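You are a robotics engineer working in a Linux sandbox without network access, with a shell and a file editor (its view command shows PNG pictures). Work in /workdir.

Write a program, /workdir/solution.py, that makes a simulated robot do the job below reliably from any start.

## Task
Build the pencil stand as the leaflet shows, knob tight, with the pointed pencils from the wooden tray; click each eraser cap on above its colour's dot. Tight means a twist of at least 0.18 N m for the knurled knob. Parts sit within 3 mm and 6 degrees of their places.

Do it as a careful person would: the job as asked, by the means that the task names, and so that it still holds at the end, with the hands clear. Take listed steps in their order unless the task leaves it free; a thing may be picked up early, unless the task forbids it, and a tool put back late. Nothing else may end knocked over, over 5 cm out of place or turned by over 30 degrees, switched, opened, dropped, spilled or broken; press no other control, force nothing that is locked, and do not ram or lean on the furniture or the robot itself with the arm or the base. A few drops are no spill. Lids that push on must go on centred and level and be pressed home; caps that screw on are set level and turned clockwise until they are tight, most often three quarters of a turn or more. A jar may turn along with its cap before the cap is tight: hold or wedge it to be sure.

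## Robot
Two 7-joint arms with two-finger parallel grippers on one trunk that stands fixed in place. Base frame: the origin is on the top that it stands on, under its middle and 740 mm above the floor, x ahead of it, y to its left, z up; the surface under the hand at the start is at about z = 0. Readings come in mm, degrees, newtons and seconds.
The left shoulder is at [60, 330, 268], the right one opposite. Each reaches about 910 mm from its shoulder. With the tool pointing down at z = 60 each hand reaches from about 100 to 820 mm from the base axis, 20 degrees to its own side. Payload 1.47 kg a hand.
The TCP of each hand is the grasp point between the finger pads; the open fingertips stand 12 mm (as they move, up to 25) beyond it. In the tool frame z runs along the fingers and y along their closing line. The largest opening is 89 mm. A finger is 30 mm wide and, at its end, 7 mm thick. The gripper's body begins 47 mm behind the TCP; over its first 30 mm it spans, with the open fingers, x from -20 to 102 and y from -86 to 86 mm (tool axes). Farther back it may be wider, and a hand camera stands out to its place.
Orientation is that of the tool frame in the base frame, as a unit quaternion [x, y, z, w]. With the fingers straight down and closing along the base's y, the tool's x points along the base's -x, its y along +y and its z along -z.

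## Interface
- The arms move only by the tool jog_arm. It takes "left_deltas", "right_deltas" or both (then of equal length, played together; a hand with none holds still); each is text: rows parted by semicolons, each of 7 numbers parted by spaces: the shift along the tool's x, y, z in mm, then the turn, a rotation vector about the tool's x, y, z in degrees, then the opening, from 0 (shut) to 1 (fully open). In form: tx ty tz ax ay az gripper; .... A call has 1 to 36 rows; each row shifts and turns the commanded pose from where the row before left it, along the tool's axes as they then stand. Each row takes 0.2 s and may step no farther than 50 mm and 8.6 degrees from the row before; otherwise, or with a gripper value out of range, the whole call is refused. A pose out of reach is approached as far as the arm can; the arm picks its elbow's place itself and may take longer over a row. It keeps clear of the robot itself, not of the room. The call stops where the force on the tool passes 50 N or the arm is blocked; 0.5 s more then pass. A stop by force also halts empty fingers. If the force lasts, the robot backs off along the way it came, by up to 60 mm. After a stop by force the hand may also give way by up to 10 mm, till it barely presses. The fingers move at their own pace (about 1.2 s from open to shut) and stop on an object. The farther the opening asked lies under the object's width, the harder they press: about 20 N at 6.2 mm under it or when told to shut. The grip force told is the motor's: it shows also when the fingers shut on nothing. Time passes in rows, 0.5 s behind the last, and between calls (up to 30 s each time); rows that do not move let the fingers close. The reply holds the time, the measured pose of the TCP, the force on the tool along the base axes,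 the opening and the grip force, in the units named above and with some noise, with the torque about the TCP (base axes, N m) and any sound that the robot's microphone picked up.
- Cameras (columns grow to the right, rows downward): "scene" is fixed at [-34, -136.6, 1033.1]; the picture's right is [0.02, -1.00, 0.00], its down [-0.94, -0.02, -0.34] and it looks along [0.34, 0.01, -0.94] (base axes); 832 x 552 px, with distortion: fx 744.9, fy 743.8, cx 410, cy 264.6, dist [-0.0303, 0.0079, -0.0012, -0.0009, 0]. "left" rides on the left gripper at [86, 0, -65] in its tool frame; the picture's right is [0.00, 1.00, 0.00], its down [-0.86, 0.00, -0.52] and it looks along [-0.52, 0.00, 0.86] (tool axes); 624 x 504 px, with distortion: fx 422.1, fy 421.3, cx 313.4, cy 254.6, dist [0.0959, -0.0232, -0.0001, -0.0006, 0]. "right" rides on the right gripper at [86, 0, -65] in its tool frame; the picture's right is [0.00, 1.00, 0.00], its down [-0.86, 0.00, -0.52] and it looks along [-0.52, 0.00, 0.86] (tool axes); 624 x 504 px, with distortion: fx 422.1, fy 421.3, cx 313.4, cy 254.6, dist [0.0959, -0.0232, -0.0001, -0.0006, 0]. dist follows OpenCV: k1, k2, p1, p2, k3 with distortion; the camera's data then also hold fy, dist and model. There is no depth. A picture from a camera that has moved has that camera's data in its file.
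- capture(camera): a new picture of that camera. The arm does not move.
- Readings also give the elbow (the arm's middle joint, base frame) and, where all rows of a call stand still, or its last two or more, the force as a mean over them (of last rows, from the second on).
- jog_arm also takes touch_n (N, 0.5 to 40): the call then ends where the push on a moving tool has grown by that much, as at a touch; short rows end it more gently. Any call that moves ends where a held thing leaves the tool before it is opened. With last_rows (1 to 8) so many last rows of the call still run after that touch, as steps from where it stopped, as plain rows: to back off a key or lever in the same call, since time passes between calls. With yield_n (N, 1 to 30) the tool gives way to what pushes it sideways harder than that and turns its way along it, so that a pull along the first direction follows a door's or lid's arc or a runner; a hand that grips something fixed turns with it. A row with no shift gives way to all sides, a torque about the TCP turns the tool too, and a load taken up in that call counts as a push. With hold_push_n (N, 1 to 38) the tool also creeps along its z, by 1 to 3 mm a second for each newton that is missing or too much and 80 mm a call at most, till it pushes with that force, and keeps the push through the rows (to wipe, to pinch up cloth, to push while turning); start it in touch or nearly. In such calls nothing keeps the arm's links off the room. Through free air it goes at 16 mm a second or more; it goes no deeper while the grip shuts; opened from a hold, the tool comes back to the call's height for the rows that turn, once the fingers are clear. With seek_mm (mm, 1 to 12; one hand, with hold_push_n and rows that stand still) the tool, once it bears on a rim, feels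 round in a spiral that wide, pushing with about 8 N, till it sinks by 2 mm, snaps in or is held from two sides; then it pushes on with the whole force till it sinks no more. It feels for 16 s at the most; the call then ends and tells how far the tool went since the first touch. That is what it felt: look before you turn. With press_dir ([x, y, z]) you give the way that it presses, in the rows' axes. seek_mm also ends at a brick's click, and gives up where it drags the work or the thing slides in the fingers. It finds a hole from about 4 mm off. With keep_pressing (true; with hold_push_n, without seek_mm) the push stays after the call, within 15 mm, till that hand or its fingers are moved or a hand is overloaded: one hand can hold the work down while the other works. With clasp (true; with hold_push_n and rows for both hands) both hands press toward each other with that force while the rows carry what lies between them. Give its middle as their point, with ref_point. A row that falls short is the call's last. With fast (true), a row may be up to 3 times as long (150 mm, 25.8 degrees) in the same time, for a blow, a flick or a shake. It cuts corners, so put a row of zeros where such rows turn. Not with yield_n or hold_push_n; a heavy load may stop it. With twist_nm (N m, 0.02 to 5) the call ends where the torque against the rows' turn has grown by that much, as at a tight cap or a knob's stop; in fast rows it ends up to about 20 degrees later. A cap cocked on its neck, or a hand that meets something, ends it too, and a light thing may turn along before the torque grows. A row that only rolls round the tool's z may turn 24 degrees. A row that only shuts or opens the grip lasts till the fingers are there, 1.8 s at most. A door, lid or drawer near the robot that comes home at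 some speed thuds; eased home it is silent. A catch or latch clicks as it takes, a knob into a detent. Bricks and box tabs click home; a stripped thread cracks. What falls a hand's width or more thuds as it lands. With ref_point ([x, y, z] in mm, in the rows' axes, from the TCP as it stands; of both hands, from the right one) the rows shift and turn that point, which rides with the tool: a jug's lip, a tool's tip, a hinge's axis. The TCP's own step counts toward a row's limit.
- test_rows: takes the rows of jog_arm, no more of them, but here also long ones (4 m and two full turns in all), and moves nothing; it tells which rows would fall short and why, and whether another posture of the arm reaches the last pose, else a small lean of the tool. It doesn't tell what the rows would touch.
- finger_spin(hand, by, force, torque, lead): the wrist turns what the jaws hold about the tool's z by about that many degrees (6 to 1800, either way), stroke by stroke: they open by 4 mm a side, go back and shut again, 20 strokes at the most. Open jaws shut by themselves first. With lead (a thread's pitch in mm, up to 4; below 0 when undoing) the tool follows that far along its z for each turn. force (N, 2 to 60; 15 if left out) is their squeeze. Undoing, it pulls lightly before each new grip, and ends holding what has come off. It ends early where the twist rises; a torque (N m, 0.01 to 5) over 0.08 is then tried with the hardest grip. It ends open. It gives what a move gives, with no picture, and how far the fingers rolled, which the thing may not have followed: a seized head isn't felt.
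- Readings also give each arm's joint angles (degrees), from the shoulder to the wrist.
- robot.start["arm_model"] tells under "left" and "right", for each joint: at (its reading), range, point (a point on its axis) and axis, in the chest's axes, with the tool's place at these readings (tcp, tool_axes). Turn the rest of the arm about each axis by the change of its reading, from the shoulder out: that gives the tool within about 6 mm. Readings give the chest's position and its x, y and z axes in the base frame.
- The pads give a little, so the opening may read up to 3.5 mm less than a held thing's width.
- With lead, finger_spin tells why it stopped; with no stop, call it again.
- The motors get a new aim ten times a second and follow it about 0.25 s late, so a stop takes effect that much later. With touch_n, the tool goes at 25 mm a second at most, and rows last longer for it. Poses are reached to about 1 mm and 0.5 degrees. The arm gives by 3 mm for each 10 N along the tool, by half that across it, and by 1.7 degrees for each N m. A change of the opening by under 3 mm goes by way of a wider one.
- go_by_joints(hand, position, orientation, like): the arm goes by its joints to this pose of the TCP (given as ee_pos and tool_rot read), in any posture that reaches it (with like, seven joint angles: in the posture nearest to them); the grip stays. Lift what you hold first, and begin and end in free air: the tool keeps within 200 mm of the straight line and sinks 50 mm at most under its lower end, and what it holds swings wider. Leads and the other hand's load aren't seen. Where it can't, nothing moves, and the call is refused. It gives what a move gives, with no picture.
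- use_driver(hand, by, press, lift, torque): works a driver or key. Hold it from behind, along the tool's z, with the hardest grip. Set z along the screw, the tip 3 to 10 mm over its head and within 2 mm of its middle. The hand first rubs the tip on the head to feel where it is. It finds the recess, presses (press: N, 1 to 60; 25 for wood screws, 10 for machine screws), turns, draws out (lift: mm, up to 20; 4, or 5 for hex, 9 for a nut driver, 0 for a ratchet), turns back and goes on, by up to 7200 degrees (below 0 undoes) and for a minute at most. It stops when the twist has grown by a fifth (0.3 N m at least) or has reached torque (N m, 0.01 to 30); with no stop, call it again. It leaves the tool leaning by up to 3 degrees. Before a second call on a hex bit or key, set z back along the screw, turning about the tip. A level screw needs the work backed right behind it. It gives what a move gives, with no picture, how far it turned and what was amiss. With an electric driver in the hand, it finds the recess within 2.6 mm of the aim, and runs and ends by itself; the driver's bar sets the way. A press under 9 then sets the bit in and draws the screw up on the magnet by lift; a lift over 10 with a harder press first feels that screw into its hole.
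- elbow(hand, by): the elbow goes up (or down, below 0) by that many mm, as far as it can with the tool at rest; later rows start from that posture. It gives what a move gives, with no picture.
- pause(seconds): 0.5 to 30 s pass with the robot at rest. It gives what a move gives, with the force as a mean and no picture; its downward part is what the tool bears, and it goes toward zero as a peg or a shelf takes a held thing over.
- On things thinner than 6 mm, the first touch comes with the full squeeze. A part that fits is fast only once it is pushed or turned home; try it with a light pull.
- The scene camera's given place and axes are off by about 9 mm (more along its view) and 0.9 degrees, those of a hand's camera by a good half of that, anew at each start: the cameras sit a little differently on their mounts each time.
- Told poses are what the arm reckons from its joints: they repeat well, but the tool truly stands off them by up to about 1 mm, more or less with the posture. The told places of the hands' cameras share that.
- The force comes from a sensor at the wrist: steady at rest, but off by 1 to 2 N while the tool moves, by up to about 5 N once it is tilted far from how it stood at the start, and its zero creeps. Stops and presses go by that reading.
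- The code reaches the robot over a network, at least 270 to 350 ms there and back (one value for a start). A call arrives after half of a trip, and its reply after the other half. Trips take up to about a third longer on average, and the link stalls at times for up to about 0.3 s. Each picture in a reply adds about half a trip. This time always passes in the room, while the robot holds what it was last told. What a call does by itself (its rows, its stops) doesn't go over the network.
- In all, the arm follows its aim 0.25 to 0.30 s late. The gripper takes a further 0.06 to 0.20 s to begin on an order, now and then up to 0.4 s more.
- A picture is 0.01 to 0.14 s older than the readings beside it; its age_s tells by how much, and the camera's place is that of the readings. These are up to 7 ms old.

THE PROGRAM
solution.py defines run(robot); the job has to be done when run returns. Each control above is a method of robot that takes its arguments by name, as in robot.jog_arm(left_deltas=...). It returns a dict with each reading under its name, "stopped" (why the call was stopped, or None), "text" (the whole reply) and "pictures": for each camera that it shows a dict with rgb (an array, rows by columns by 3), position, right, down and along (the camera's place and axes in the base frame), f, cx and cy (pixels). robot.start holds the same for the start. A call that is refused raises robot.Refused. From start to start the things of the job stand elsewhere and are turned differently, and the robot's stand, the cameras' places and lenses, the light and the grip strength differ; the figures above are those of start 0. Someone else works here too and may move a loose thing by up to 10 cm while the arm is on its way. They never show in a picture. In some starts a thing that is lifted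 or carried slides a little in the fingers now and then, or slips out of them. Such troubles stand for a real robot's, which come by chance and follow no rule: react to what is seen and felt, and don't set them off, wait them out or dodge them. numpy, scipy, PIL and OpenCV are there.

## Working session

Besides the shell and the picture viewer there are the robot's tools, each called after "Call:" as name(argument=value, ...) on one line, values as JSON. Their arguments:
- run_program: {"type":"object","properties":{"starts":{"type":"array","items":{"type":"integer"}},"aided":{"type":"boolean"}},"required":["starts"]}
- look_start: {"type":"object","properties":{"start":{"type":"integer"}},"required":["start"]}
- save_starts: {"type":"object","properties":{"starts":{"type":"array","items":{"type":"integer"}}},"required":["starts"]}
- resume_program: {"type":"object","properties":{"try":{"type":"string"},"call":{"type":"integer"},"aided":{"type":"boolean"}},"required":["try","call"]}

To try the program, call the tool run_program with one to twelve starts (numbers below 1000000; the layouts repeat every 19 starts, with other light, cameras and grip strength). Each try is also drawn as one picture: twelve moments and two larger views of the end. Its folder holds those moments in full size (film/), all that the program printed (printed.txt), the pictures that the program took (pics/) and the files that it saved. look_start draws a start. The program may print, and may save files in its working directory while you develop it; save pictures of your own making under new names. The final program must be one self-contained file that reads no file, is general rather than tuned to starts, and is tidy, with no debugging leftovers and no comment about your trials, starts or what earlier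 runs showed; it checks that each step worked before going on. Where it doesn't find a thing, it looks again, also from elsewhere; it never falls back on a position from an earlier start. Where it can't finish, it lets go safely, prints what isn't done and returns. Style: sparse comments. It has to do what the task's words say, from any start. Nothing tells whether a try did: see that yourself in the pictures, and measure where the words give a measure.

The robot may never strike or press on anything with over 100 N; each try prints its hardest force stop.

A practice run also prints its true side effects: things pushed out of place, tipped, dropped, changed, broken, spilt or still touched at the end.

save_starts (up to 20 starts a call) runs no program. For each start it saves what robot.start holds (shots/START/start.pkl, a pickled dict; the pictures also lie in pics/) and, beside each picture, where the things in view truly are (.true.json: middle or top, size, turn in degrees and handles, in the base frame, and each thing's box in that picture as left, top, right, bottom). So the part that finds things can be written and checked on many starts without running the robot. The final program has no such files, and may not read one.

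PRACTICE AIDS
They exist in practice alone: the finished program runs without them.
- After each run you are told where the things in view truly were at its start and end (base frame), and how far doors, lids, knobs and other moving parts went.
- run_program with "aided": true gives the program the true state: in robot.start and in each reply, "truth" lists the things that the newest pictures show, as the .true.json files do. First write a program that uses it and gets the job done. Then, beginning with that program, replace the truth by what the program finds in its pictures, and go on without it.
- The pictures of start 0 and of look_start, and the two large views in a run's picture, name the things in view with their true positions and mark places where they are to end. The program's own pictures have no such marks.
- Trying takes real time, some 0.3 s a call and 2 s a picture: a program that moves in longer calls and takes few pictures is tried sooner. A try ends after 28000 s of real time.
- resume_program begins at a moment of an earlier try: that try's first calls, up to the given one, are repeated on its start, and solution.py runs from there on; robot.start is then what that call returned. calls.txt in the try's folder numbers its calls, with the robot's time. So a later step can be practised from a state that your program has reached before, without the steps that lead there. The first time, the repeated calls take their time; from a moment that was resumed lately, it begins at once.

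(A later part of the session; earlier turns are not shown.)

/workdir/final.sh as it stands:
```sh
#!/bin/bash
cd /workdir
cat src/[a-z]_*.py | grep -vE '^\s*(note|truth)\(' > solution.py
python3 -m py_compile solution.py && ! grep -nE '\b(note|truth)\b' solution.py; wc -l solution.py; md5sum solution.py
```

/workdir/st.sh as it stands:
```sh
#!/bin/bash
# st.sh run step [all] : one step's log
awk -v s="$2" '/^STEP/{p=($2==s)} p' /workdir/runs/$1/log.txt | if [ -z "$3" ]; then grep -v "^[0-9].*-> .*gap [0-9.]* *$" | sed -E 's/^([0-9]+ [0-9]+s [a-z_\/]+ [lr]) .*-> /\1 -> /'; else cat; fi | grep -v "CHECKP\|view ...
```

Call:
run_program(starts=[106,140,141,142,143,145,146,147,148,149,150,151])

```text
start 106: the program ran to its end; ended at 1278 s after 627 calls; force stops 0; side effects: none; picture: runs/040_start106/film.png
truly, at the start (base frame, mm): socket disc middle [217.0, 369.0, 14.0], turned -9.0 degrees; brass spacer middle [466.0, 614.0, 13.0], turned 3.0 degrees; guide disc middle [62.0, 539.0, 13.0], turned -82.0 degrees; top collar middle [595.0, 447.0, 10.0], turned 132.0 degrees; pointed pencil middle [335.0, 46.0, 35.0], turned 170.0 degrees; pointed pencil middle [331.0, 14.0, 35.0], turned -10.0 degrees; pointed pencil middle [319.0, -49.0, 35.0], turned 170.0 degrees; pointed pencil middle [312.0, -80.0, 35.0], turned 170.0 degrees; pointed pencil middle [303.0, -143.0, 34.0], turned -10.0 degrees; pointed pencil middle [293.0, -174.0, 35.0], turned 170.0 degrees; knurled knob middle [551.0, 533.0, 13.0], turned 98.0 degrees; small sign middle [408.0, 172.0, 20.0], turned 170.0 degrees; eraser cap middle [490.0, 414.0, 13.0], turned 79.0 degrees; eraser cap middle [466.0, 547.0, 13.0], turned -173.0 degrees; eraser cap middle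 [307.0, 452.0, 13.0], turned 56.0 degrees; eraser cap middle [309.0, 501.0, 13.0], turned -34.0 degrees
truly, at the end (base frame, mm): socket disc middle [270.0, 205.0, 28.0], turned -90.0 degrees; guide disc middle [270.0, 205.0, 81.0], turned 150.0 degrees; pointed pencil middle [271.0, 161.0, 113.0], turned 61.0 degrees; pointed pencil middle [232.0, 185.0, 113.0], turned 59.0 degrees; pointed pencil middle [232.0, 229.0, 113.0], turned 105.0 degrees; pointed pencil middle [307.0, 226.0, 113.0], turned 150.0 degrees; pointed pencil middle [269.0, 248.0, 113.0], turned 149.0 degrees; knurled knob middle [270.0, 205.0, 126.0], turned -120.0 degrees; small sign middle [270.0, 205.0, 150.0], turned -90.0 degrees; eraser cap middle [274.0, 161.0, 210.0], turned -88.0 degrees; eraser cap middle [305.0, 185.0, 210.0], turned 91.0 degrees; eraser cap middle [307.0, 225.0, 210.0], turned 90.0 degrees; eraser cap middle [268.0, 246.0, 210.0], turned -88.0 degrees; eraser cap middle [231.0, 232.0, 210.0], turned -90.0 degrees; eraser cap middle [232.0, 187.0, 210.0], turned 92.0 degrees; knurled nut middle [100.0, -700.0, 143.0], turned -90.0 degrees
undone []

start 140: the program ran to its end; ended at 1336 s after 664 calls; force stops 0; side effects: none; picture: runs/040_start140/film.png
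truly, at the start (base frame, mm): socket disc middle [123.0, -194.0, 14.0], turned 87.0 degrees; brass spacer middle [408.0, -491.0, 13.0], turned -102.0 degrees; guide disc middle [286.0, 0.0, 13.0], turned 6.0 degrees; top collar middle [202.0, -344.0, 10.0], turned 104.0 degrees; pointed pencil middle [177.0, -449.0, 35.0], turned -166.0 degrees; pointed pencil middle [187.0, -479.0, 35.0], turned 14.0 degrees; pointed pencil middle [202.0, -542.0, 35.0], turned -166.0 degrees; pointed pencil middle [208.0, -573.0, 35.0], turned -166.0 degrees; pointed pencil middle [226.0, -635.0, 34.0], turned 14.0 degrees; pointed pencil middle [229.0, -667.0, 35.0], turned -166.0 degrees; knurled knob middle [396.0, 52.0, 13.0], turned 33.0 degrees; small sign middle [473.0, 146.0, 20.0], turned 148.0 degrees; eraser cap middle [504.0, -408.0, 13.0], turned -84.0 degrees; eraser cap middle [332.0, -186.0, 13.0], turned -162.0 degrees; eraser cap middle [261.0, -144.0, 13.0], turned 177.0 degrees; eraser cap middle [143.0, -25.0, 13.0], turned 94.0 degrees
truly, at the end (base frame, mm): socket disc middle [320.0, -295.0, 28.0], turned 30.0 degrees; guide disc middle [320.0, -295.0, 81.0], turned -30.0 degrees; top collar middle [320.0, -295.0, 104.0], turned 135.0 degrees; pointed pencil middle [282.0, -274.0, 113.0], turned -77.0 degrees; pointed pencil middle [320.0, -341.0, 113.0], turned 88.0 degrees; pointed pencil middle [320.0, -250.0, 113.0], turned -76.0 degrees; pointed pencil middle [360.0, -317.0, 113.0], turned 179.0 degrees; pointed pencil middle [359.0, -273.0, 113.0], turned -166.0 degrees; pointed pencil middle [283.0, -317.0, 113.0], turned -150.0 degrees; knurled knob middle [320.0, -295.0, 126.0], turned -35.0 degrees; small sign middle [320.0, -295.0,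 150.0], turned -90.0 degrees; eraser cap middle [319.0, -344.0, 210.0], turned -90.0 degrees; eraser cap middle [361.0, -317.0, 210.0], turned 92.0 degrees; eraser cap middle [361.0, -272.0, 210.0], turned 91.0 degrees; eraser cap middle [320.0, -248.0, 210.0], turned 88.0 degrees; eraser cap middle [281.0, -276.0, 210.0], turned -89.0 degrees
undone []

start 141: the program ran to its end; ended at 1304 s after 619 calls; force stops 0; side effects: none; picture: runs/040_start141/film.png
truly, at the start (base frame, mm): socket disc middle [295.0, 56.0, 14.0], turned -88.0 degrees; brass spacer middle [180.0, -89.0, 13.0], turned 112.0 degrees; guide disc middle [292.0, 259.0, 13.0], turned -96.0 degrees; top collar middle [628.0, 189.0, 10.0], turned -173.0 degrees; pointed pencil middle [272.0, -250.0, 35.0], turned 171.0 degrees; pointed pencil middle [270.0, -282.0, 35.0], turned -9.0 degrees; pointed pencil middle [260.0, -345.0, 35.0], turned 171.0 degrees; pointed pencil middle [254.0, -376.0, 35.0], turned 171.0 degrees; pointed pencil middle [246.0, -440.0, 34.0], turned -9.0 degrees; pointed pencil middle [238.0, -471.0, 35.0], turned 171.0 degrees; knurled knob middle [486.0, -133.0, 13.0], turned -154.0 degrees; small sign middle [132.0, 189.0, 20.0], turned 68.0 degrees; eraser cap middle [546.0, 181.0, 13.0], turned 109.0 degrees; eraser cap middle [413.0, 139.0, 13.0], turned -155.0 degrees; eraser cap middle [528.0, 287.0, 13.0], turned -127.0 degrees; eraser cap middle [436.0, -10.0, 13.0], turned 24.0 degrees
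truly, at the end (base frame, mm): socket disc middle [320.0, -95.0, 28.0], turned -90.0 degrees; guide disc middle [320.0, -95.0, 81.0], turned -150.0 degrees; top collar middle [320.0, -95.0, 104.0], turned 37.0 degrees; pointed pencil middle [283.0, -116.0, 113.0], turned -31.0 degrees; pointed pencil middle [321.0, -50.0, 113.0], turned -76.0 degrees; pointed pencil middle [356.0, -73.0, 113.0], turned 165.0 degrees; pointed pencil middle [319.0, -138.0, 113.0], turned 120.0 degrees; pointed pencil middle [356.0, -116.0, 113.0], turned 150.0 degrees; pointed pencil middle [281.0, -72.0, 113.0], turned -61.0 degrees; knurled knob middle [320.0, -95.0, 126.0], turned 170.0 degrees; small sign middle [320.0, -95.0, 150.0], turned 90.0 degrees; eraser cap middle [318.0, -137.0, 210.0], turned 93.0 degrees; eraser cap middle [355.0, -115.0, 210.0], turned -90.0 degrees; eraser cap middle [355.0, -73.0, 210.0], turned -89.0 degrees; eraser cap middle [323.0, -49.0, 210.0], turned 87.0 degrees; eraser cap middle [280.0, -70.0, 210.0], turned 89.0 degrees
undone []

start 142: the program ran to its end; ended at 1339 s after 616 calls; force stops 0; side effects: none; picture: runs/040_start142/film.png
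truly, at the start (base frame, mm): socket disc middle [292.0, 362.0, 14.0], turned -93.0 degrees; brass spacer middle [450.0, 249.0, 13.0], turned 111.0 degrees; guide disc middle [79.0, 503.0, 13.0], turned 34.0 degrees; top collar middle [442.0, 170.0, 10.0], turned -15.0 degrees; pointed pencil middle [289.0, 28.0, 35.0], turned 169.0 degrees; pointed pencil middle [285.0, -4.0, 35.0], turned -11.0 degrees; pointed pencil middle [272.0, -67.0, 35.0], turned 169.0 degrees; pointed pencil middle [265.0, -98.0, 35.0], turned 169.0 degrees; pointed pencil middle [255.0, -161.0, 34.0], turned -11.0 degrees; pointed pencil middle [245.0, -192.0, 35.0], turned 169.0 degrees; knurled knob middle [313.0, 469.0, 13.0], turned 46.0 degrees; small sign middle [566.0, 449.0, 20.0], turned 154.0 degrees; eraser cap middle [361.0, 513.0, 13.0], turned 126.0 degrees; eraser cap middle [415.0, 404.0, 13.0], turned 168.0 degrees; eraser cap middle [560.0, 504.0, 13.0], turned 103.0 degrees; eraser cap middle [454.0, 600.0, 13.0], turned 10.0 degrees
truly, at the end (base frame, mm): socket disc middle [320.0, 205.0, 28.0], turned -90.0 degrees; guide disc middle [320.0, 205.0, 81.0], turned -90.0 degrees; top collar middle [320.0, 205.0, 104.0], turned -15.0 degrees; pointed pencil middle [359.0, 182.0, 113.0], turned 149.0 degrees; pointed pencil middle [280.0, 185.0, 113.0], turned 119.0 degrees; pointed pencil middle [282.0, 226.0, 113.0], turned 135.0 degrees; pointed pencil middle [321.0, 160.0, 113.0], turned 132.0 degrees; pointed pencil middle [357.0, 226.0, 113.0], turned 149.0 degrees; pointed pencil middle [320.0, 251.0, 113.0], turned 149.0 degrees; knurled knob middle [320.0, 205.0, 126.0], turned -41.0 degrees; small sign middle [320.0, 205.0, 150.0], turned 90.0 degrees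; eraser cap middle [323.0, 159.0, 210.0], turned 89.0 degrees; eraser cap middle [361.0, 182.0, 210.0], turned 90.0 degrees; eraser cap middle [320.0, 253.0, 210.0], turned -91.0 degrees; eraser cap middle [282.0, 226.0, 210.0], turned 87.0 degrees; eraser cap middle [278.0, 188.0, 210.0], turned 87.0 degrees
undone []

start 143: the program ran to its end; ended at 1499 s after 744 calls; force stops 0; side effects: none; picture: runs/040_start143/film.png
truly, at the start (base frame, mm): brass spacer middle [482.0, -96.0, 13.0], turned 153.0 degrees; top collar middle [564.0, 222.0, 10.0], turned 84.0 degrees; pointed pencil middle [266.0, -294.0, 35.0], turned -161.0 degrees; pointed pencil middle [279.0, -324.0, 35.0], turned 19.0 degrees; pointed pencil middle [299.0, -384.0, 35.0], turned -161.0 degrees; pointed pencil middle [308.0, -415.0, 35.0], turned -161.0 degrees; pointed pencil middle [331.0, -475.0, 34.0], turned 19.0 degrees; pointed pencil middle [338.0, -506.0, 35.0], turned -161.0 degrees; knurled knob middle [355.0, 170.0, 13.0], turned 102.0 degrees; small sign middle [560.0, 328.0, 20.0], turned 102.0 degrees; eraser cap middle [429.0, -158.0, 13.0], turned 116.0 degrees; eraser cap middle [546.0, 146.0, 13.0], turned -75.0 degrees; eraser cap middle [360.0, -221.0, 13.0], turned 170.0 degrees; eraser cap middle [386.0, 17.0, 13.0], turned -15.0 degrees; eraser cap middle [509.0, 155.0, 6.0], turned -92.0 degrees; blunt pencil middle [316.0, -446.0, 35.0], turned 19.0 degrees
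truly, at the end (base frame, mm): guide disc middle [320.0, -95.0, 81.0], turned -150.0 degrees; top collar middle [320.0, -95.0, 104.0], turned 40.0 degrees; pointed pencil middle [319.0, -140.0, 113.0], turned 120.0 degrees; pointed pencil middle [360.0, -118.0, 113.0], turned 149.0 degrees; pointed pencil middle [283.0, -72.0, 113.0], turned -61.0 degrees; pointed pencil middle [282.0, -119.0, 113.0], turned -15.0 degrees; pointed pencil middle [359.0, -72.0, 113.0], turned 165.0 degrees; pointed pencil middle [319.0, -51.0, 113.0], turned -120.0 degrees; knurled knob middle [320.0, -95.0, 126.0], turned 49.0 degrees; small sign middle [320.0, -95.0, 150.0], turned 90.0 degrees; eraser cap middle [319.0, -142.0, 210.0], turned 90.0 degrees; eraser cap middle [362.0, -119.0, 210.0], turned 91.0 degrees; eraser cap middle [360.0, -71.0, 210.0], turned -87.0 degrees; eraser cap middle [318.0, -51.0, 210.0], turned -90.0 degrees; eraser cap middle [283.0, -71.0, 210.0], turned -90.0 degrees; eraser cap middle [283.0, -120.0, 210.0], turned -87.0 degrees
undone []

start 145: the program ran to its end; ended at 1313 s after 647 calls; force stops 0; side effects: none; picture: runs/040_start145/film.png
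truly, at the start (base frame, mm): socket disc middle [219.0, 372.0, 14.0], turned 177.0 degrees; brass spacer middle [652.0, 489.0, 13.0], turned 151.0 degrees; guide disc middle [285.0, 510.0, 13.0], turned -90.0 degrees; top collar middle [441.0, 232.0, 10.0], turned 16.0 degrees; pointed pencil middle [289.0, 34.0, 35.0], turned 153.0 degrees; pointed pencil middle [276.0, 5.0, 35.0], turned -27.0 degrees; pointed pencil middle [247.0, -52.0, 35.0], turned 153.0 degrees; pointed pencil middle [231.0, -80.0, 35.0], turned 153.0 degrees; knurled knob middle [483.0, 163.0, 13.0], turned 124.0 degrees; small sign middle [116.0, 509.0, 20.0], turned -152.0 degrees; eraser cap middle [422.0, 418.0, 13.0], turned -118.0 degrees; eraser cap middle [510.0, 590.0, 13.0], turned -162.0 degrees; eraser cap middle [348.0, 328.0, 13.0], turned -164.0 degrees; eraser cap middle [168.0, 481.0, 13.0], turned 37.0 degrees; eraser cap middle [384.0, 504.0, 13.0], turned -56.0 degrees; eraser cap middle [366.0, 420.0, 13.0], turned 66.0 degrees
truly, at the end (base frame, mm): socket disc middle [320.0, 205.0, 28.0], turned 150.0 degrees; guide disc middle [320.0, 205.0, 81.0], turned -150.0 degrees; top collar middle [320.0, 205.0, 104.0], turned 2.0 degrees; pointed pencil middle [282.0, 184.0, 113.0], turned 60.0 degrees; pointed pencil middle [322.0, 160.0, 113.0], turned 75.0 degrees; pointed pencil middle [360.0, 228.0, 113.0], turned 149.0 degrees; pointed pencil middle [282.0, 226.0, 113.0], turned 74.0 degrees; pointed pencil middle [321.0, 248.0, 113.0], turned 149.0 degrees; knurled knob middle [320.0, 205.0, 126.0], turned 90.0 degrees; small sign middle [320.0, 205.0, 150.0], turned 90.0 degrees; eraser cap middle [324.0, 159.0, 210.0], turned -90.0 degrees; eraser cap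 middle [363.0, 184.0, 210.0], turned 92.0 degrees; eraser cap middle [363.0, 229.0, 210.0], turned 91.0 degrees; eraser cap middle [322.0, 247.0, 210.0], turned -90.0 degrees; eraser cap middle [282.0, 224.0, 210.0], turned -90.0 degrees; eraser cap middle [281.0, 186.0, 210.0], turned 94.0 degrees
undone []

start 146: the program ran to its end; ended at 1219 s after 611 calls; force stops 0; side effects: none; picture: runs/040_start146/film.png
truly, at the start (base frame, mm): socket disc middle [203.0, 314.0, 14.0], turned -97.0 degrees; brass spacer middle [407.0, 118.0, 13.0], turned 125.0 degrees; guide disc middle [227.0, 495.0, 13.0], turned -98.0 degrees; top collar middle [345.0, 410.0, 10.0], turned 90.0 degrees; pointed pencil middle [213.0, 0.0, 35.0], turned -175.0 degrees; pointed pencil middle [217.0, -32.0, 35.0], turned 5.0 degrees; pointed pencil middle [222.0, -95.0, 35.0], turned -175.0 degrees; pointed pencil middle [223.0, -127.0, 35.0], turned -175.0 degrees; pointed pencil middle [231.0, -191.0, 34.0], turned 5.0 degrees; pointed pencil middle [229.0, -223.0, 35.0], turned -175.0 degrees; knurled knob middle [346.0, 17.0, 13.0], turned -89.0 degrees; small sign middle [340.0, 343.0, 20.0], turned 157.0 degrees; eraser cap middle [379.0, 494.0, 13.0], turned 50.0 degrees; eraser cap middle [317.0, 454.0, 13.0], turned -131.0 degrees; eraser cap middle [565.0, 428.0, 13.0], turned 126.0 degrees; eraser cap middle [403.0, 536.0, 13.0], turned 65.0 degrees
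truly, at the end (base frame, mm): socket disc middle [270.0, 155.0, 28.0], turned -150.0 degrees; guide disc middle [270.0, 155.0, 81.0], turned 150.0 degrees; top collar middle [271.0, 155.0, 104.0], turned 45.0 degrees; pointed pencil middle [271.0, 201.0, 113.0], turned 164.0 degrees; pointed pencil middle [269.0, 112.0, 113.0], turned 119.0 degrees; pointed pencil middle [309.0, 178.0, 113.0], turned 150.0 degrees; pointed pencil middle [231.0, 134.0, 113.0], turned 134.0 degrees; pointed pencil middle [231.0, 179.0, 113.0], turned 119.0 degrees; pointed pencil middle [309.0, 134.0, 113.0], turned 135.0 degrees; knurled knob middle [270.0, 155.0, 126.0], turned -107.0 degrees; small sign middle [270.0, 155.0, 150.0], turned 90.0 degrees; eraser cap middle [269.0, 113.0, 210.0], turned 91.0 degrees; eraser cap middle [311.0, 134.0, 210.0], turned -87.0 degrees; eraser cap middle [310.0, 178.0, 210.0], turned 90.0 degrees; eraser cap middle [273.0, 202.0, 210.0], turned 91.0 degrees; eraser cap middle [230.0, 182.0, 210.0], turned -90.0 degrees
undone []

start 147: the program ran to its end; ended at 1263 s after 615 calls; force stops 0; side effects: none; picture: runs/040_start147/film.png
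truly, at the start (base frame, mm): socket disc middle [330.0, 459.0, 14.0], turned -97.0 degrees; brass spacer middle [387.0, 575.0, 13.0], turned -91.0 degrees; guide disc middle [282.0, 607.0, 13.0], turned -87.0 degrees; top collar middle [444.0, 368.0, 10.0], turned 40.0 degrees; pointed pencil middle [202.0, 142.0, 35.0], turned -176.0 degrees; pointed pencil middle [206.0, 111.0, 35.0], turned 4.0 degrees; pointed pencil middle [210.0, 47.0, 35.0], turned -176.0 degrees; pointed pencil middle [211.0, 15.0, 35.0], turned -176.0 degrees; pointed pencil middle [217.0, -49.0, 34.0], turned 4.0 degrees; pointed pencil middle [215.0, -81.0, 35.0], turned -176.0 degrees; knurled knob middle [465.0, 742.0, 13.0], turned -110.0 degrees; small sign middle [588.0, 611.0, 20.0], turned 24.0 degrees; eraser cap middle [164.0, 503.0, 13.0], turned -49.0 degrees; eraser cap middle [428.0, 500.0, 13.0], turned -99.0 degrees; eraser cap middle [388.0, 631.0, 13.0], turned 19.0 degrees; eraser cap middle [534.0, 486.0, 13.0], turned -159.0 degrees
truly, at the end (base frame, mm): socket disc middle [320.0, 305.0, 28.0], turned -90.0 degrees; guide disc middle [320.0, 305.0, 81.0], turned -150.0 degrees; top collar middle [320.0, 305.0, 104.0], turned 10.0 degrees; pointed pencil middle [359.0, 326.0, 113.0], turned 119.0 degrees; pointed pencil middle [282.0, 328.0, 113.0], turned 119.0 degrees; pointed pencil middle [319.0, 348.0, 113.0], turned 134.0 degrees; pointed pencil middle [358.0, 282.0, 113.0], turned 134.0 degrees; pointed pencil middle [318.0, 262.0, 113.0], turned 120.0 degrees; pointed pencil middle [280.0, 283.0, 113.0], turned 164.0 degrees; knurled knob middle [320.0, 305.0, 126.0], turned -170.0 degrees; small sign middle [320.0, 305.0, 150.0], turned -90.0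 degrees; eraser cap middle [316.0, 263.0, 210.0], turned -91.0 degrees; eraser cap middle [359.0, 281.0, 210.0], turned -88.0 degrees; eraser cap middle [361.0, 325.0, 210.0], turned -66.0 degrees; eraser cap middle [318.0, 346.0, 210.0], turned 69.0 degrees; eraser cap middle [283.0, 330.0, 210.0], turned 70.0 degrees
undone []

start 148: the program ran to its end; ended at 1192 s after 587 calls; force stops 0; side effects: none; picture: runs/040_start148/film.png
truly, at the start (base frame, mm): socket disc middle [285.0, 270.0, 14.0], turned -90.0 degrees; brass spacer middle [93.0, 171.0, 13.0], turned 45.0 degrees; guide disc middle [191.0, 441.0, 13.0], turned -30.0 degrees; top collar middle [468.0, 502.0, 10.0], turned 107.0 degrees; pointed pencil middle [355.0, -53.0, 35.0], turned 159.0 degrees; pointed pencil middle [345.0, -83.0, 35.0], turned -21.0 degrees; pointed pencil middle [322.0, -143.0, 35.0], turned 159.0 degrees; pointed pencil middle [309.0, -172.0, 35.0], turned 159.0 degrees; pointed pencil middle [288.0, -233.0, 34.0], turned -21.0 degrees; pointed pencil middle [273.0, -261.0, 35.0], turned 159.0 degrees; knurled knob middle [381.0, 440.0, 13.0], turned -80.0 degrees; small sign middle [642.0, 427.0, 20.0], turned 100.0 degrees; eraser cap middle [458.0, 136.0, 13.0], turned 28.0 degrees; eraser cap middle [485.0, 173.0, 13.0], turned -60.0 degrees; eraser cap middle [212.0, 157.0, 13.0], turned -164.0 degrees; eraser cap middle [433.0, 241.0, 13.0], turned -95.0 degrees
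truly, at the end (base frame, mm): socket disc middle [320.0, 105.0, 28.0], turned -30.0 degrees; guide disc middle [320.0, 105.0, 81.0], turned -90.0 degrees; top collar middle [320.0, 105.0, 104.0], turned 31.0 degrees; pointed pencil middle [282.0, 84.0, 113.0], turned 14.0 degrees; pointed pencil middle [319.0, 150.0, 113.0], turned 14.0 degrees; pointed pencil middle [357.0, 127.0, 113.0], turned 165.0 degrees; pointed pencil middle [282.0, 126.0, 113.0], turned 104.0 degrees; pointed pencil middle [357.0, 84.0, 113.0], turned 164.0 degrees; pointed pencil middle [320.0, 62.0, 113.0], turned 120.0 degrees; knurled knob middle [320.0, 105.0, 126.0], turned -161.0 degrees; small sign middle [320.0, 105.0, 150.0], turned 90.0 degrees; eraser cap middle [319.0, 64.0, 210.0], turned 90.0 degrees; eraser cap middle [356.0, 84.0, 210.0], turned -91.0 degrees; eraser cap middle [356.0, 128.0, 210.0], turned 90.0 degrees; eraser cap middle [318.0, 151.0, 210.0], turned -90.0 degrees; eraser cap middle [283.0, 124.0, 210.0], turned 88.0 degrees
undone []

start 149: the program ran to its end; ended at 1249 s after 586 calls; force stops 0; side effects: none; picture: runs/040_start149/film.png
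truly, at the start (base frame, mm): socket disc middle [307.0, -42.0, 14.0], turned -90.0 degrees; brass spacer middle [414.0, -54.0, 13.0], turned 155.0 degrees; guide disc middle [178.0, 138.0, 13.0], turned -67.0 degrees; top collar middle [659.0, 58.0, 10.0], turned 155.0 degrees; pointed pencil middle [282.0, -362.0, 35.0], turned -171.0 degrees; pointed pencil middle [289.0, -394.0, 35.0], turned 9.0 degrees; pointed pencil middle [299.0, -457.0, 35.0], turned -171.0 degrees; pointed pencil middle [303.0, -489.0, 35.0], turned -171.0 degrees; pointed pencil middle [315.0, -551.0, 34.0], turned 9.0 degrees; pointed pencil middle [316.0, -584.0, 35.0], turned -171.0 degrees; knurled knob middle [461.0, 203.0, 13.0], turned -84.0 degrees; small sign middle [339.0, 128.0, 20.0], turned 71.0 degrees; eraser cap middle [551.0, 29.0, 13.0], turned 17.0 degrees; eraser cap middle [399.0, 79.0, 13.0], turned 35.0 degrees; eraser cap middle [513.0, -298.0, 13.0], turned 45.0 degrees; eraser cap middle [543.0, 174.0, 13.0], turned -87.0 degrees
truly, at the end (base frame, mm): socket disc middle [320.0, -195.0, 28.0], turned -89.0 degrees; guide disc middle [320.0, -195.0, 81.0], turned -90.0 degrees; top collar middle [319.0, -195.0, 104.0], turned 50.0 degrees; pointed pencil middle [321.0, -150.0, 113.0], turned -75.0 degrees; pointed pencil middle [320.0, -238.0, 113.0], turned 120.0 degrees; pointed pencil middle [359.0, -216.0, 113.0], turned 120.0 degrees; pointed pencil middle [282.0, -172.0, 113.0], turned -60.0 degrees; pointed pencil middle [357.0, -172.0, 113.0], turned 135.0 degrees; pointed pencil middle [281.0, -218.0, 113.0], turned -150.0 degrees; knurled knob middle [320.0, -195.0, 126.0], turned -160.0 degrees; small sign middle [320.0, -195.0, 150.0],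 turned 91.0 degrees; eraser cap middle [320.0, -236.0, 210.0], turned -90.0 degrees; eraser cap middle [360.0, -215.0, 210.0], turned -90.0 degrees; eraser cap middle [357.0, -171.0, 210.0], turned 108.0 degrees; eraser cap middle [322.0, -149.0, 210.0], turned 90.0 degrees; eraser cap middle [283.0, -171.0, 210.0], turned -90.0 degrees
undone []

start 150: the program ran to its end; ended at 1311 s after 646 calls; force stops 0; side effects: none; picture: runs/040_start150/film.png
truly, at the start (base frame, mm): socket disc middle [232.0, 107.0, 14.0], turned -90.0 degrees; brass spacer middle [364.0, 326.0, 13.0], turned 95.0 degrees; guide disc middle [101.0, 201.0, 13.0], turned -90.0 degrees; top collar middle [137.0, 63.0, 10.0], turned -168.0 degrees; pointed pencil middle [344.0, -177.0, 35.0], turned 177.0 degrees; pointed pencil middle [344.0, -209.0, 35.0], turned -3.0 degrees; pointed pencil middle [340.0, -273.0, 35.0], turned 177.0 degrees; pointed pencil middle [338.0, -304.0, 35.0], turned 177.0 degrees; pointed pencil middle [337.0, -368.0, 34.0], turned -3.0 degrees; pointed pencil middle [331.0, -400.0, 35.0], turned 177.0 degrees; knurled knob middle [336.0, 166.0, 13.0], turned -7.0 degrees; small sign middle [535.0, 197.0, 20.0], turned 77.0 degrees; eraser cap middle [20.0, 181.0, 13.0], turned 131.0 degrees; eraser cap middle [365.0, 232.0, 13.0], turned -38.0 degrees; eraser cap middle [424.0, -20.0, 13.0], turned 153.0 degrees; eraser cap middle [444.0, -69.0, 13.0], turned 144.0 degrees
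truly, at the end (base frame, mm): socket disc middle [270.0, -45.0, 28.0], turned -90.0 degrees; guide disc middle [270.0, -45.0, 81.0], turned -90.0 degrees; top collar middle [270.0, -45.0, 104.0], turned 148.0 degrees; pointed pencil middle [309.0, -23.0, 113.0], turned -91.0 degrees; pointed pencil middle [231.0, -21.0, 113.0], turned 31.0 degrees; pointed pencil middle [308.0, -66.0, 113.0], turned 134.0 degrees; pointed pencil middle [270.0, 1.0, 113.0], turned 30.0 degrees; pointed pencil middle [268.0, -89.0, 113.0], turned 119.0 degrees; pointed pencil middle [231.0, -65.0, 113.0], turned 15.0 degrees; knurled knob middle [270.0, -45.0, 126.0], turned -51.0 degrees; small sign middle [270.0, -45.0, 150.0], turned 90.0 degrees; eraser cap middle [267.0, -88.0, 210.0], turned -89.0 degrees; eraser cap middle [308.0, -64.0, 210.0], turned -90.0 degrees; eraser cap middle [312.0, -24.0, 210.0], turned -90.0 degrees; eraser cap middle [271.0, 2.0, 210.0], turned -89.0 degrees; eraser cap middle [231.0, -19.0, 210.0], turned 90.0 degrees
undone []

start 151: the program ran to its end; ended at 1361 s after 667 calls; force stops 0; side effects: none; picture: runs/040_start151/film.png
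truly, at the start (base frame, mm): socket disc middle [290.0, 159.0, 14.0], turned -3.0 degrees; brass spacer middle [535.0, 395.0, 13.0], turned 163.0 degrees; guide disc middle [281.0, 317.0, 13.0], turned -90.0 degrees; top collar middle [406.0, 208.0, 10.0], turned 20.0 degrees; pointed pencil middle [354.0, -188.0, 35.0], turned 171.0 degrees; pointed pencil middle [351.0, -220.0, 35.0], turned -9.0 degrees; pointed pencil middle [340.0, -283.0, 35.0], turned 171.0 degrees; pointed pencil middle [334.0, -314.0, 35.0], turned 171.0 degrees; pointed pencil middle [326.0, -378.0, 34.0], turned -9.0 degrees; pointed pencil middle [317.0, -409.0, 35.0], turned 171.0 degrees; knurled knob middle [413.0, 144.0, 13.0], turned -99.0 degrees; small sign middle [375.0, 364.0, 20.0], turned -2.0 degrees; eraser cap middle [178.0, 289.0, 13.0], turned 116.0 degrees; eraser cap middle [444.0, 332.0, 13.0], turned -69.0 degrees; eraser cap middle [436.0, 17.0, 13.0], turned 171.0 degrees; eraser cap middle [561.0, 313.0, 13.0], turned 144.0 degrees
truly, at the end (base frame, mm): socket disc middle [320.0, 5.0, 28.0], turned 30.0 degrees; guide disc middle [320.0, 5.0, 81.0], turned -90.0 degrees; top collar middle [320.0, 5.0, 104.0], turned 5.0 degrees; pointed pencil middle [357.0, -15.0, 113.0], turned 164.0 degrees; pointed pencil middle [319.0, 50.0, 113.0], turned -1.0 degrees; pointed pencil middle [357.0, 29.0, 113.0], turned -180.0 degrees; pointed pencil middle [281.0, 28.0, 113.0], turned 104.0 degrees; pointed pencil middle [321.0, -39.0, 113.0], turned 120.0 degrees; pointed pencil middle [282.0, -15.0, 113.0], turned 15.0 degrees; knurled knob middle [320.0, 5.0, 126.0], turned -128.0 degrees; small sign middle [320.0, 5.0, 150.0], turned -90.0 degrees; eraser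 cap middle [322.0, -39.0, 210.0], turned 91.0 degrees; eraser cap middle [357.0, -12.0, 210.0], turned -89.0 degrees; eraser cap middle [357.0, 31.0, 210.0], turned -88.0 degrees; eraser cap middle [319.0, 52.0, 210.0], turned 89.0 degrees; eraser cap middle [279.0, 29.0, 210.0], turned -90.0 degrees
undone []
```

```bash
cd /workdir && cp final_v1.py solution.py; python3 sm.py '040*'; grep -h "twist\|finger_spin" runs/040*/log.txt | sed -E 's/.*gap [0-9.]+ //' | cut -c1-90 | sed -E 's/[0-9]+/N/g' | sort | uniq -c
```

```text
040_start106 ['1277'] [4: loweredx3] [5: relay PUT_DOWN relay inspectx3 grippedx2] [8: sunkx3] [14: topx2] [15: topx2] [16: topx2] [17: topx2] [18: topx2] [19: topx2] => FINISHED real 1295 cpu 108 
040_start140 ['1336'] [2: loweredx3] [8: PUT_DOWN grippedx2 sunkx5 surveyx1] [14: topx2] [15: topx2] [16: topx2] [17: topx2] [18: topx2] [19: topx2] => FINISHED real 1411 cpu 109 
040_start141 ['1303'] [8: topx2] [11: sunkx3] [14: topx2] [15: topx2] [16: topx2] [17: topx2] [18: topx2] [19: topx2] => FINISHED real 1264 cpu 83 
040_start142 ['1339'] [8: sunkx7] [11: sunkx3] [14: topx2] [15: topx2] [16: topx2] [17: topx2] [18: topx2] [19: topx2] => FINISHED real 1304 cpu 75 
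040_start143 ['1499'] [3: inspectx4 grippedx2] [10: surveyx1] [12: surveyx1] [13: sunkx3] [14: topx2] [15: topx2] [16: topx2 checkx2] [17: topx2] [18: topx2] [19: topx3 loweredx16] => FINISHED real 1478 cpu 101 
040_start145 ['1313'] [3: DROPPED inspectx2 grippedx2 surveyx1] [10: PUT_DOWN grippedx2 sunkx5] [11: surveyx1 sunkx5] [14: topx2] [15: topx2] [16: topx2] [17: topx2] [18: topx2] [19: topx2] => FINISHED real 1352 cpu 99 
040_start146 ['1218'] [10: sunkx4] [13: sunkx3] [14: topx2] [15: topx2] [16: topx2] [17: topx2] [18: topx2] [19: topx2] => FINISHED real 1223 cpu 80 
040_start147 ['1263'] [5: inspectx2] [9: sunkx3] [11: sunkx3] [14: topx2] [15: topx2] [16: topx2] [17: topx2] [18: topx2] [19: topx2] => FINISHED real 1264 cpu 83 
040_start148 ['1192'] [14: topx2] [15: topx2] [16: topx2] [17: topx2] [18: topx2] [19: topx2] => FINISHED real 1155 cpu 81 
040_start149 ['1249'] [13: sunkx3] [14: topx2] [15: topx2] [16: topx2] [17: topx2] [18: topx2] [19: topx2] => FINISHED real 1185 cpu 75 
040_start150 ['1311'] [5: DROPPED inspectx2 grippedx2 surveyx1] [8: sunkx3] [14: topx2] [15: topx2] [16: topx2] [17: topx2] [18: topx2] [19: topx2] => FINISHED real 1268 cpu 82 
040_start151 ['1361'] [10: sunkx3] [14: relay PUT_DOWN topx2 inspectx2 grippedx2] [15: topx2] [16: thud DROPPED topx2 inspectx2 grippedx2 surveyx1] [17: topx2] [18: topx2] [19: PUT_DOWN topx2 inspectx2 grippedx2] => FINISHED real 1326 cpu 90 
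     24  | fingers rolled: N.N | strokes: N
     12 the twist at the wrist rose to the torque asked for | fingers rolled: N.N | strokes: N
```

```bash
cd /workdir && W=150 ./st.sh 040_start143 19 | grep -v "^[0-9]* [0-9]*s .*TOUCH *$" | head -40; for a in "040_start140 8" "040_start145 10" "040_start142 8" "040_start145 11"; do echo == $a; W=130 ./st.sh $a | grep "#" | grep -v "refined\|plan\|sight"; done
```

```text
STEP 19 pink cap real 1332 cpu 98
 # top 0.68 0.92 [-3.04 0.11 190. ] 18.75 0.46
 # sight pink cap 1 0.7 (([496.19, 154.5 , 10.42]), 109.0)
 # refined pink cap [508.06 154.49 5.52] 93.14 109.0 0.88
 # plan ('left', 'Seat', 34.5)
 # sight pink cap 2 0.67 (([496.91, 154.74, 10.42]), 109.0)
 # refined pink cap [509.52 154.66 6.91] 92.41 109.0 0.7
 # gripped 12.3 12.8 [0.08 0.05 -0.12]
 # in hand [-0.9 1.05 0.02] shift 0.88 support 1.0 12.3
 # in hand [-7.76 1.05 5.37] shift 1.17 support 0.72 12.3
 # top 0.64 0.68 [1.87 -0.89 190. ] 18.69 0.34
 # lowered [0. 0. 0.] [-0.03 -0.43 12.05] False False
 # lowered [1.3 0. 0. ] [1.74 -1.14 12.13] False False
 # lowered [-1.3 0. 0. ] [-1.33 -0.14 11.93] False False
 # lowered [0.65 1.13 0. ] [0.51 1.55 12.08] False False
 # lowered [-0.65 -1.13 0. ] [-0.16 -1.39 11.92] False False
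 # lowered [-0.65 1.13 0. ] [-0.57 1.06 11.73] False False
 # lowered [0.65 -1.13 0. ] [0.83 -2.64 11.73] False False
 # lowered [2.26 0.82 0. ] [2.02 1.4 11.87] False False
 # lowered [1.2 2.08 0. ] [1.8 1.69 11.76] False False
 # lowered [-0.42 2.36 0. ] [-0.2 2.16 11.91] False False
 # lowered [-1.84 1.54 0. ] [-2.08 1.13 11.63] False False
 # lowered [-2.4 0. 0. ] [-2.33 0.38 11.94] False False
 # lowered [-1.84 -1.54 0. ] [-0.93 -2.13 11.65] False False
 # lowered [-0.42 -2.36 0. ] [-1.36 -2.77 11.67] False False
 # lowered [1.2 -2.08 0. ] [1.84 -2.13 -5.77] True False
 # in hand [1.21 1.1 -0.78] shift 0.98 support 1.0 12.3
 # top 0.68 0.88 [0.42 -2.46 190. ] 17.89 0.35
736 1484s lower/slide l -> [259.5, -114.3, 209.1] F [-0.1, 3.6, 3.5] Tz -0.37 gap 12.0 stopped in row 11 (left hand): TOUCH | heard: snap
 # lowered [0. 0. 0.] [0. -0.24 1. ] False True
 # check pink cap [-0.3 -0.23 1.15] 0.41 support 0.99 colour 1.0
FINISHED real 1478 cpu 101 
== 040_start140 8
 # gripped 6.8 7.7 [0.16 0.17 0.13]
 # sunk [-0. 0. 0.] [0.06 0.39 58.87] False
 # sunk [-3.02 5.19 0. ] [-3.24 5.39 35.97] False
 # sunk [0. 0. -0.] [0.42 0.22 -3.02] False
 # PUT DOWN [198.49 -541.43 32.08] 90.0
 # gripped 6.8 7.7 [-0.24 0.26 0.15]
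 # sunk [0. 0. -0.] [0.02 0.12 40.8 ] False
 # sunk [0. -0. -0.] [1.74 0.13 1.76] False
 # top 0.78 0.77 [-4.05 -0.17 190. ] 19.89 0.69
== 040_start145 10
 # gripped 6.8 7.7 [-0.08 -0.27 -0.07]
 # sunk [-0. 0. 0.] [0.08 0.66 -3.37] False
 # PUT DOWN [201.97 -137.21 33.59] 90.0
 # gripped 6.8 7.7 [0.21 0.12 -0.26]
 # sunk [0. 0. -0.] [0.21 -0.68 61.63] False
 # sunk [1.56 5.79 -0. ] [1.08 5.82 61.72] False
 # sunk [-1.56 -5.79 0. ] [-1.43 -6.19 38.82] False
 # sunk [0. -0. -0.] [0.49 0.03 -0.04] False
 # top 0.57 0.86 [-0.28 -2.89 190. ] 18.88 0.43
== 040_start142 8
 # gripped 6.8 7.7 [-0.53 -0.41 -0.17]
 # sunk [-0. 0. 0.] [-0.29 0.67 39.12] False
 # sunk [0. 0. 0.] [0.84 0.72 38.96] False
 # sunk [0. 0. 0.] [-0.46 2.1 38.92] False
 # sunk [0.8 1.39 0. ] [1.15 2.33 38.84] False
 # sunk [-0.8 -1.39 -0. ] [-0.86 -2.13 38.95] False
 # sunk [0. 0. 0.] [1.14 1.72 39.06] False
 # sunk [0.4 0.69 0. ] [-0.08 0.29 0.13] False
 # top 0.64 0.88 [-0.18 2.85 190. ] 18.81 0.43
== 040_start145 11
 # gripped 6.8 7.7 [-0.23 -0.22 0.05]
 # sunk [0. 0. -0.] [0.75 -0.02 61.44] False
 # sunk [1.56 5.79 -0. ] [0.66 5.32 61.82] False
 # sunk [-1.56 -5.79 0. ] [-1.48 -4.53 38.76] False
 # sunk [0. -0. 0.] [0.28 -0.18 38.81] False
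 # sunk [0. -0. 0.] [-0.99 -1.51 -0.21] False
 # top 0.72 0.86 [2.13 2.92 190. ] 18.59 0.42
```

```bash
cd /workdir && ./final.sh && cp solution.py final_v2.py && diff final_v1.py final_v2.py; grep -nE "open\(|pickle|print\(|#" solution.py | head -20
```

```text
1835 solution.py
19d83f56c96ba07cad93727dc59cde39  solution.py
389c389,392
<         count = int(np.ceil(max(abs(q[0] - self.q[0]) / 60, np.abs(q - self.q)[1:6].max() / 80, 0.01)))
---
>         """A long move strays from the even way, so it goes in stages, the shorter the nearer it comes to things."""
>         clear = self.clearance(np.linspace(self.q, q, 20), self.other.q, load=self.load()).min()
>         longest = np.minimum((60, 80, 80, 80, 80, 80, 360), 55 + 1.5 * max(clear, 0))
>         count = int((np.abs(q - self.q) / longest).max()) + 1
1578c1581
<         for _ in range(6):
---
>         for failures in range(6):
1590a1594,1595
>                     if failures:
>                         hand.setbacks.append(plan.goal * hand.held.inverse())
112:# ---------------------------------------------------------------- kinematics
261:# ---------------------------------------------------------------- moving
356:            # As ways fail, short hops are preferred more and more.
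458:# ---------------------------------------------------------------- seeing
460:# The ranges of hue, saturation and brightness, the last relative to the table's.
738:# ---------------------------------------------------------------- the kit
943:# ---------------------------------------------------------------- the work cell
1272:# ---------------------------------------------------------------- taking parts
1565:# ---------------------------------------------------------------- the job
1801:            print(f"Trouble: {trouble}.")
1835:    print(f"Not done: {', '.join(undone)}." if undone else "The pencil stand is built.")
```

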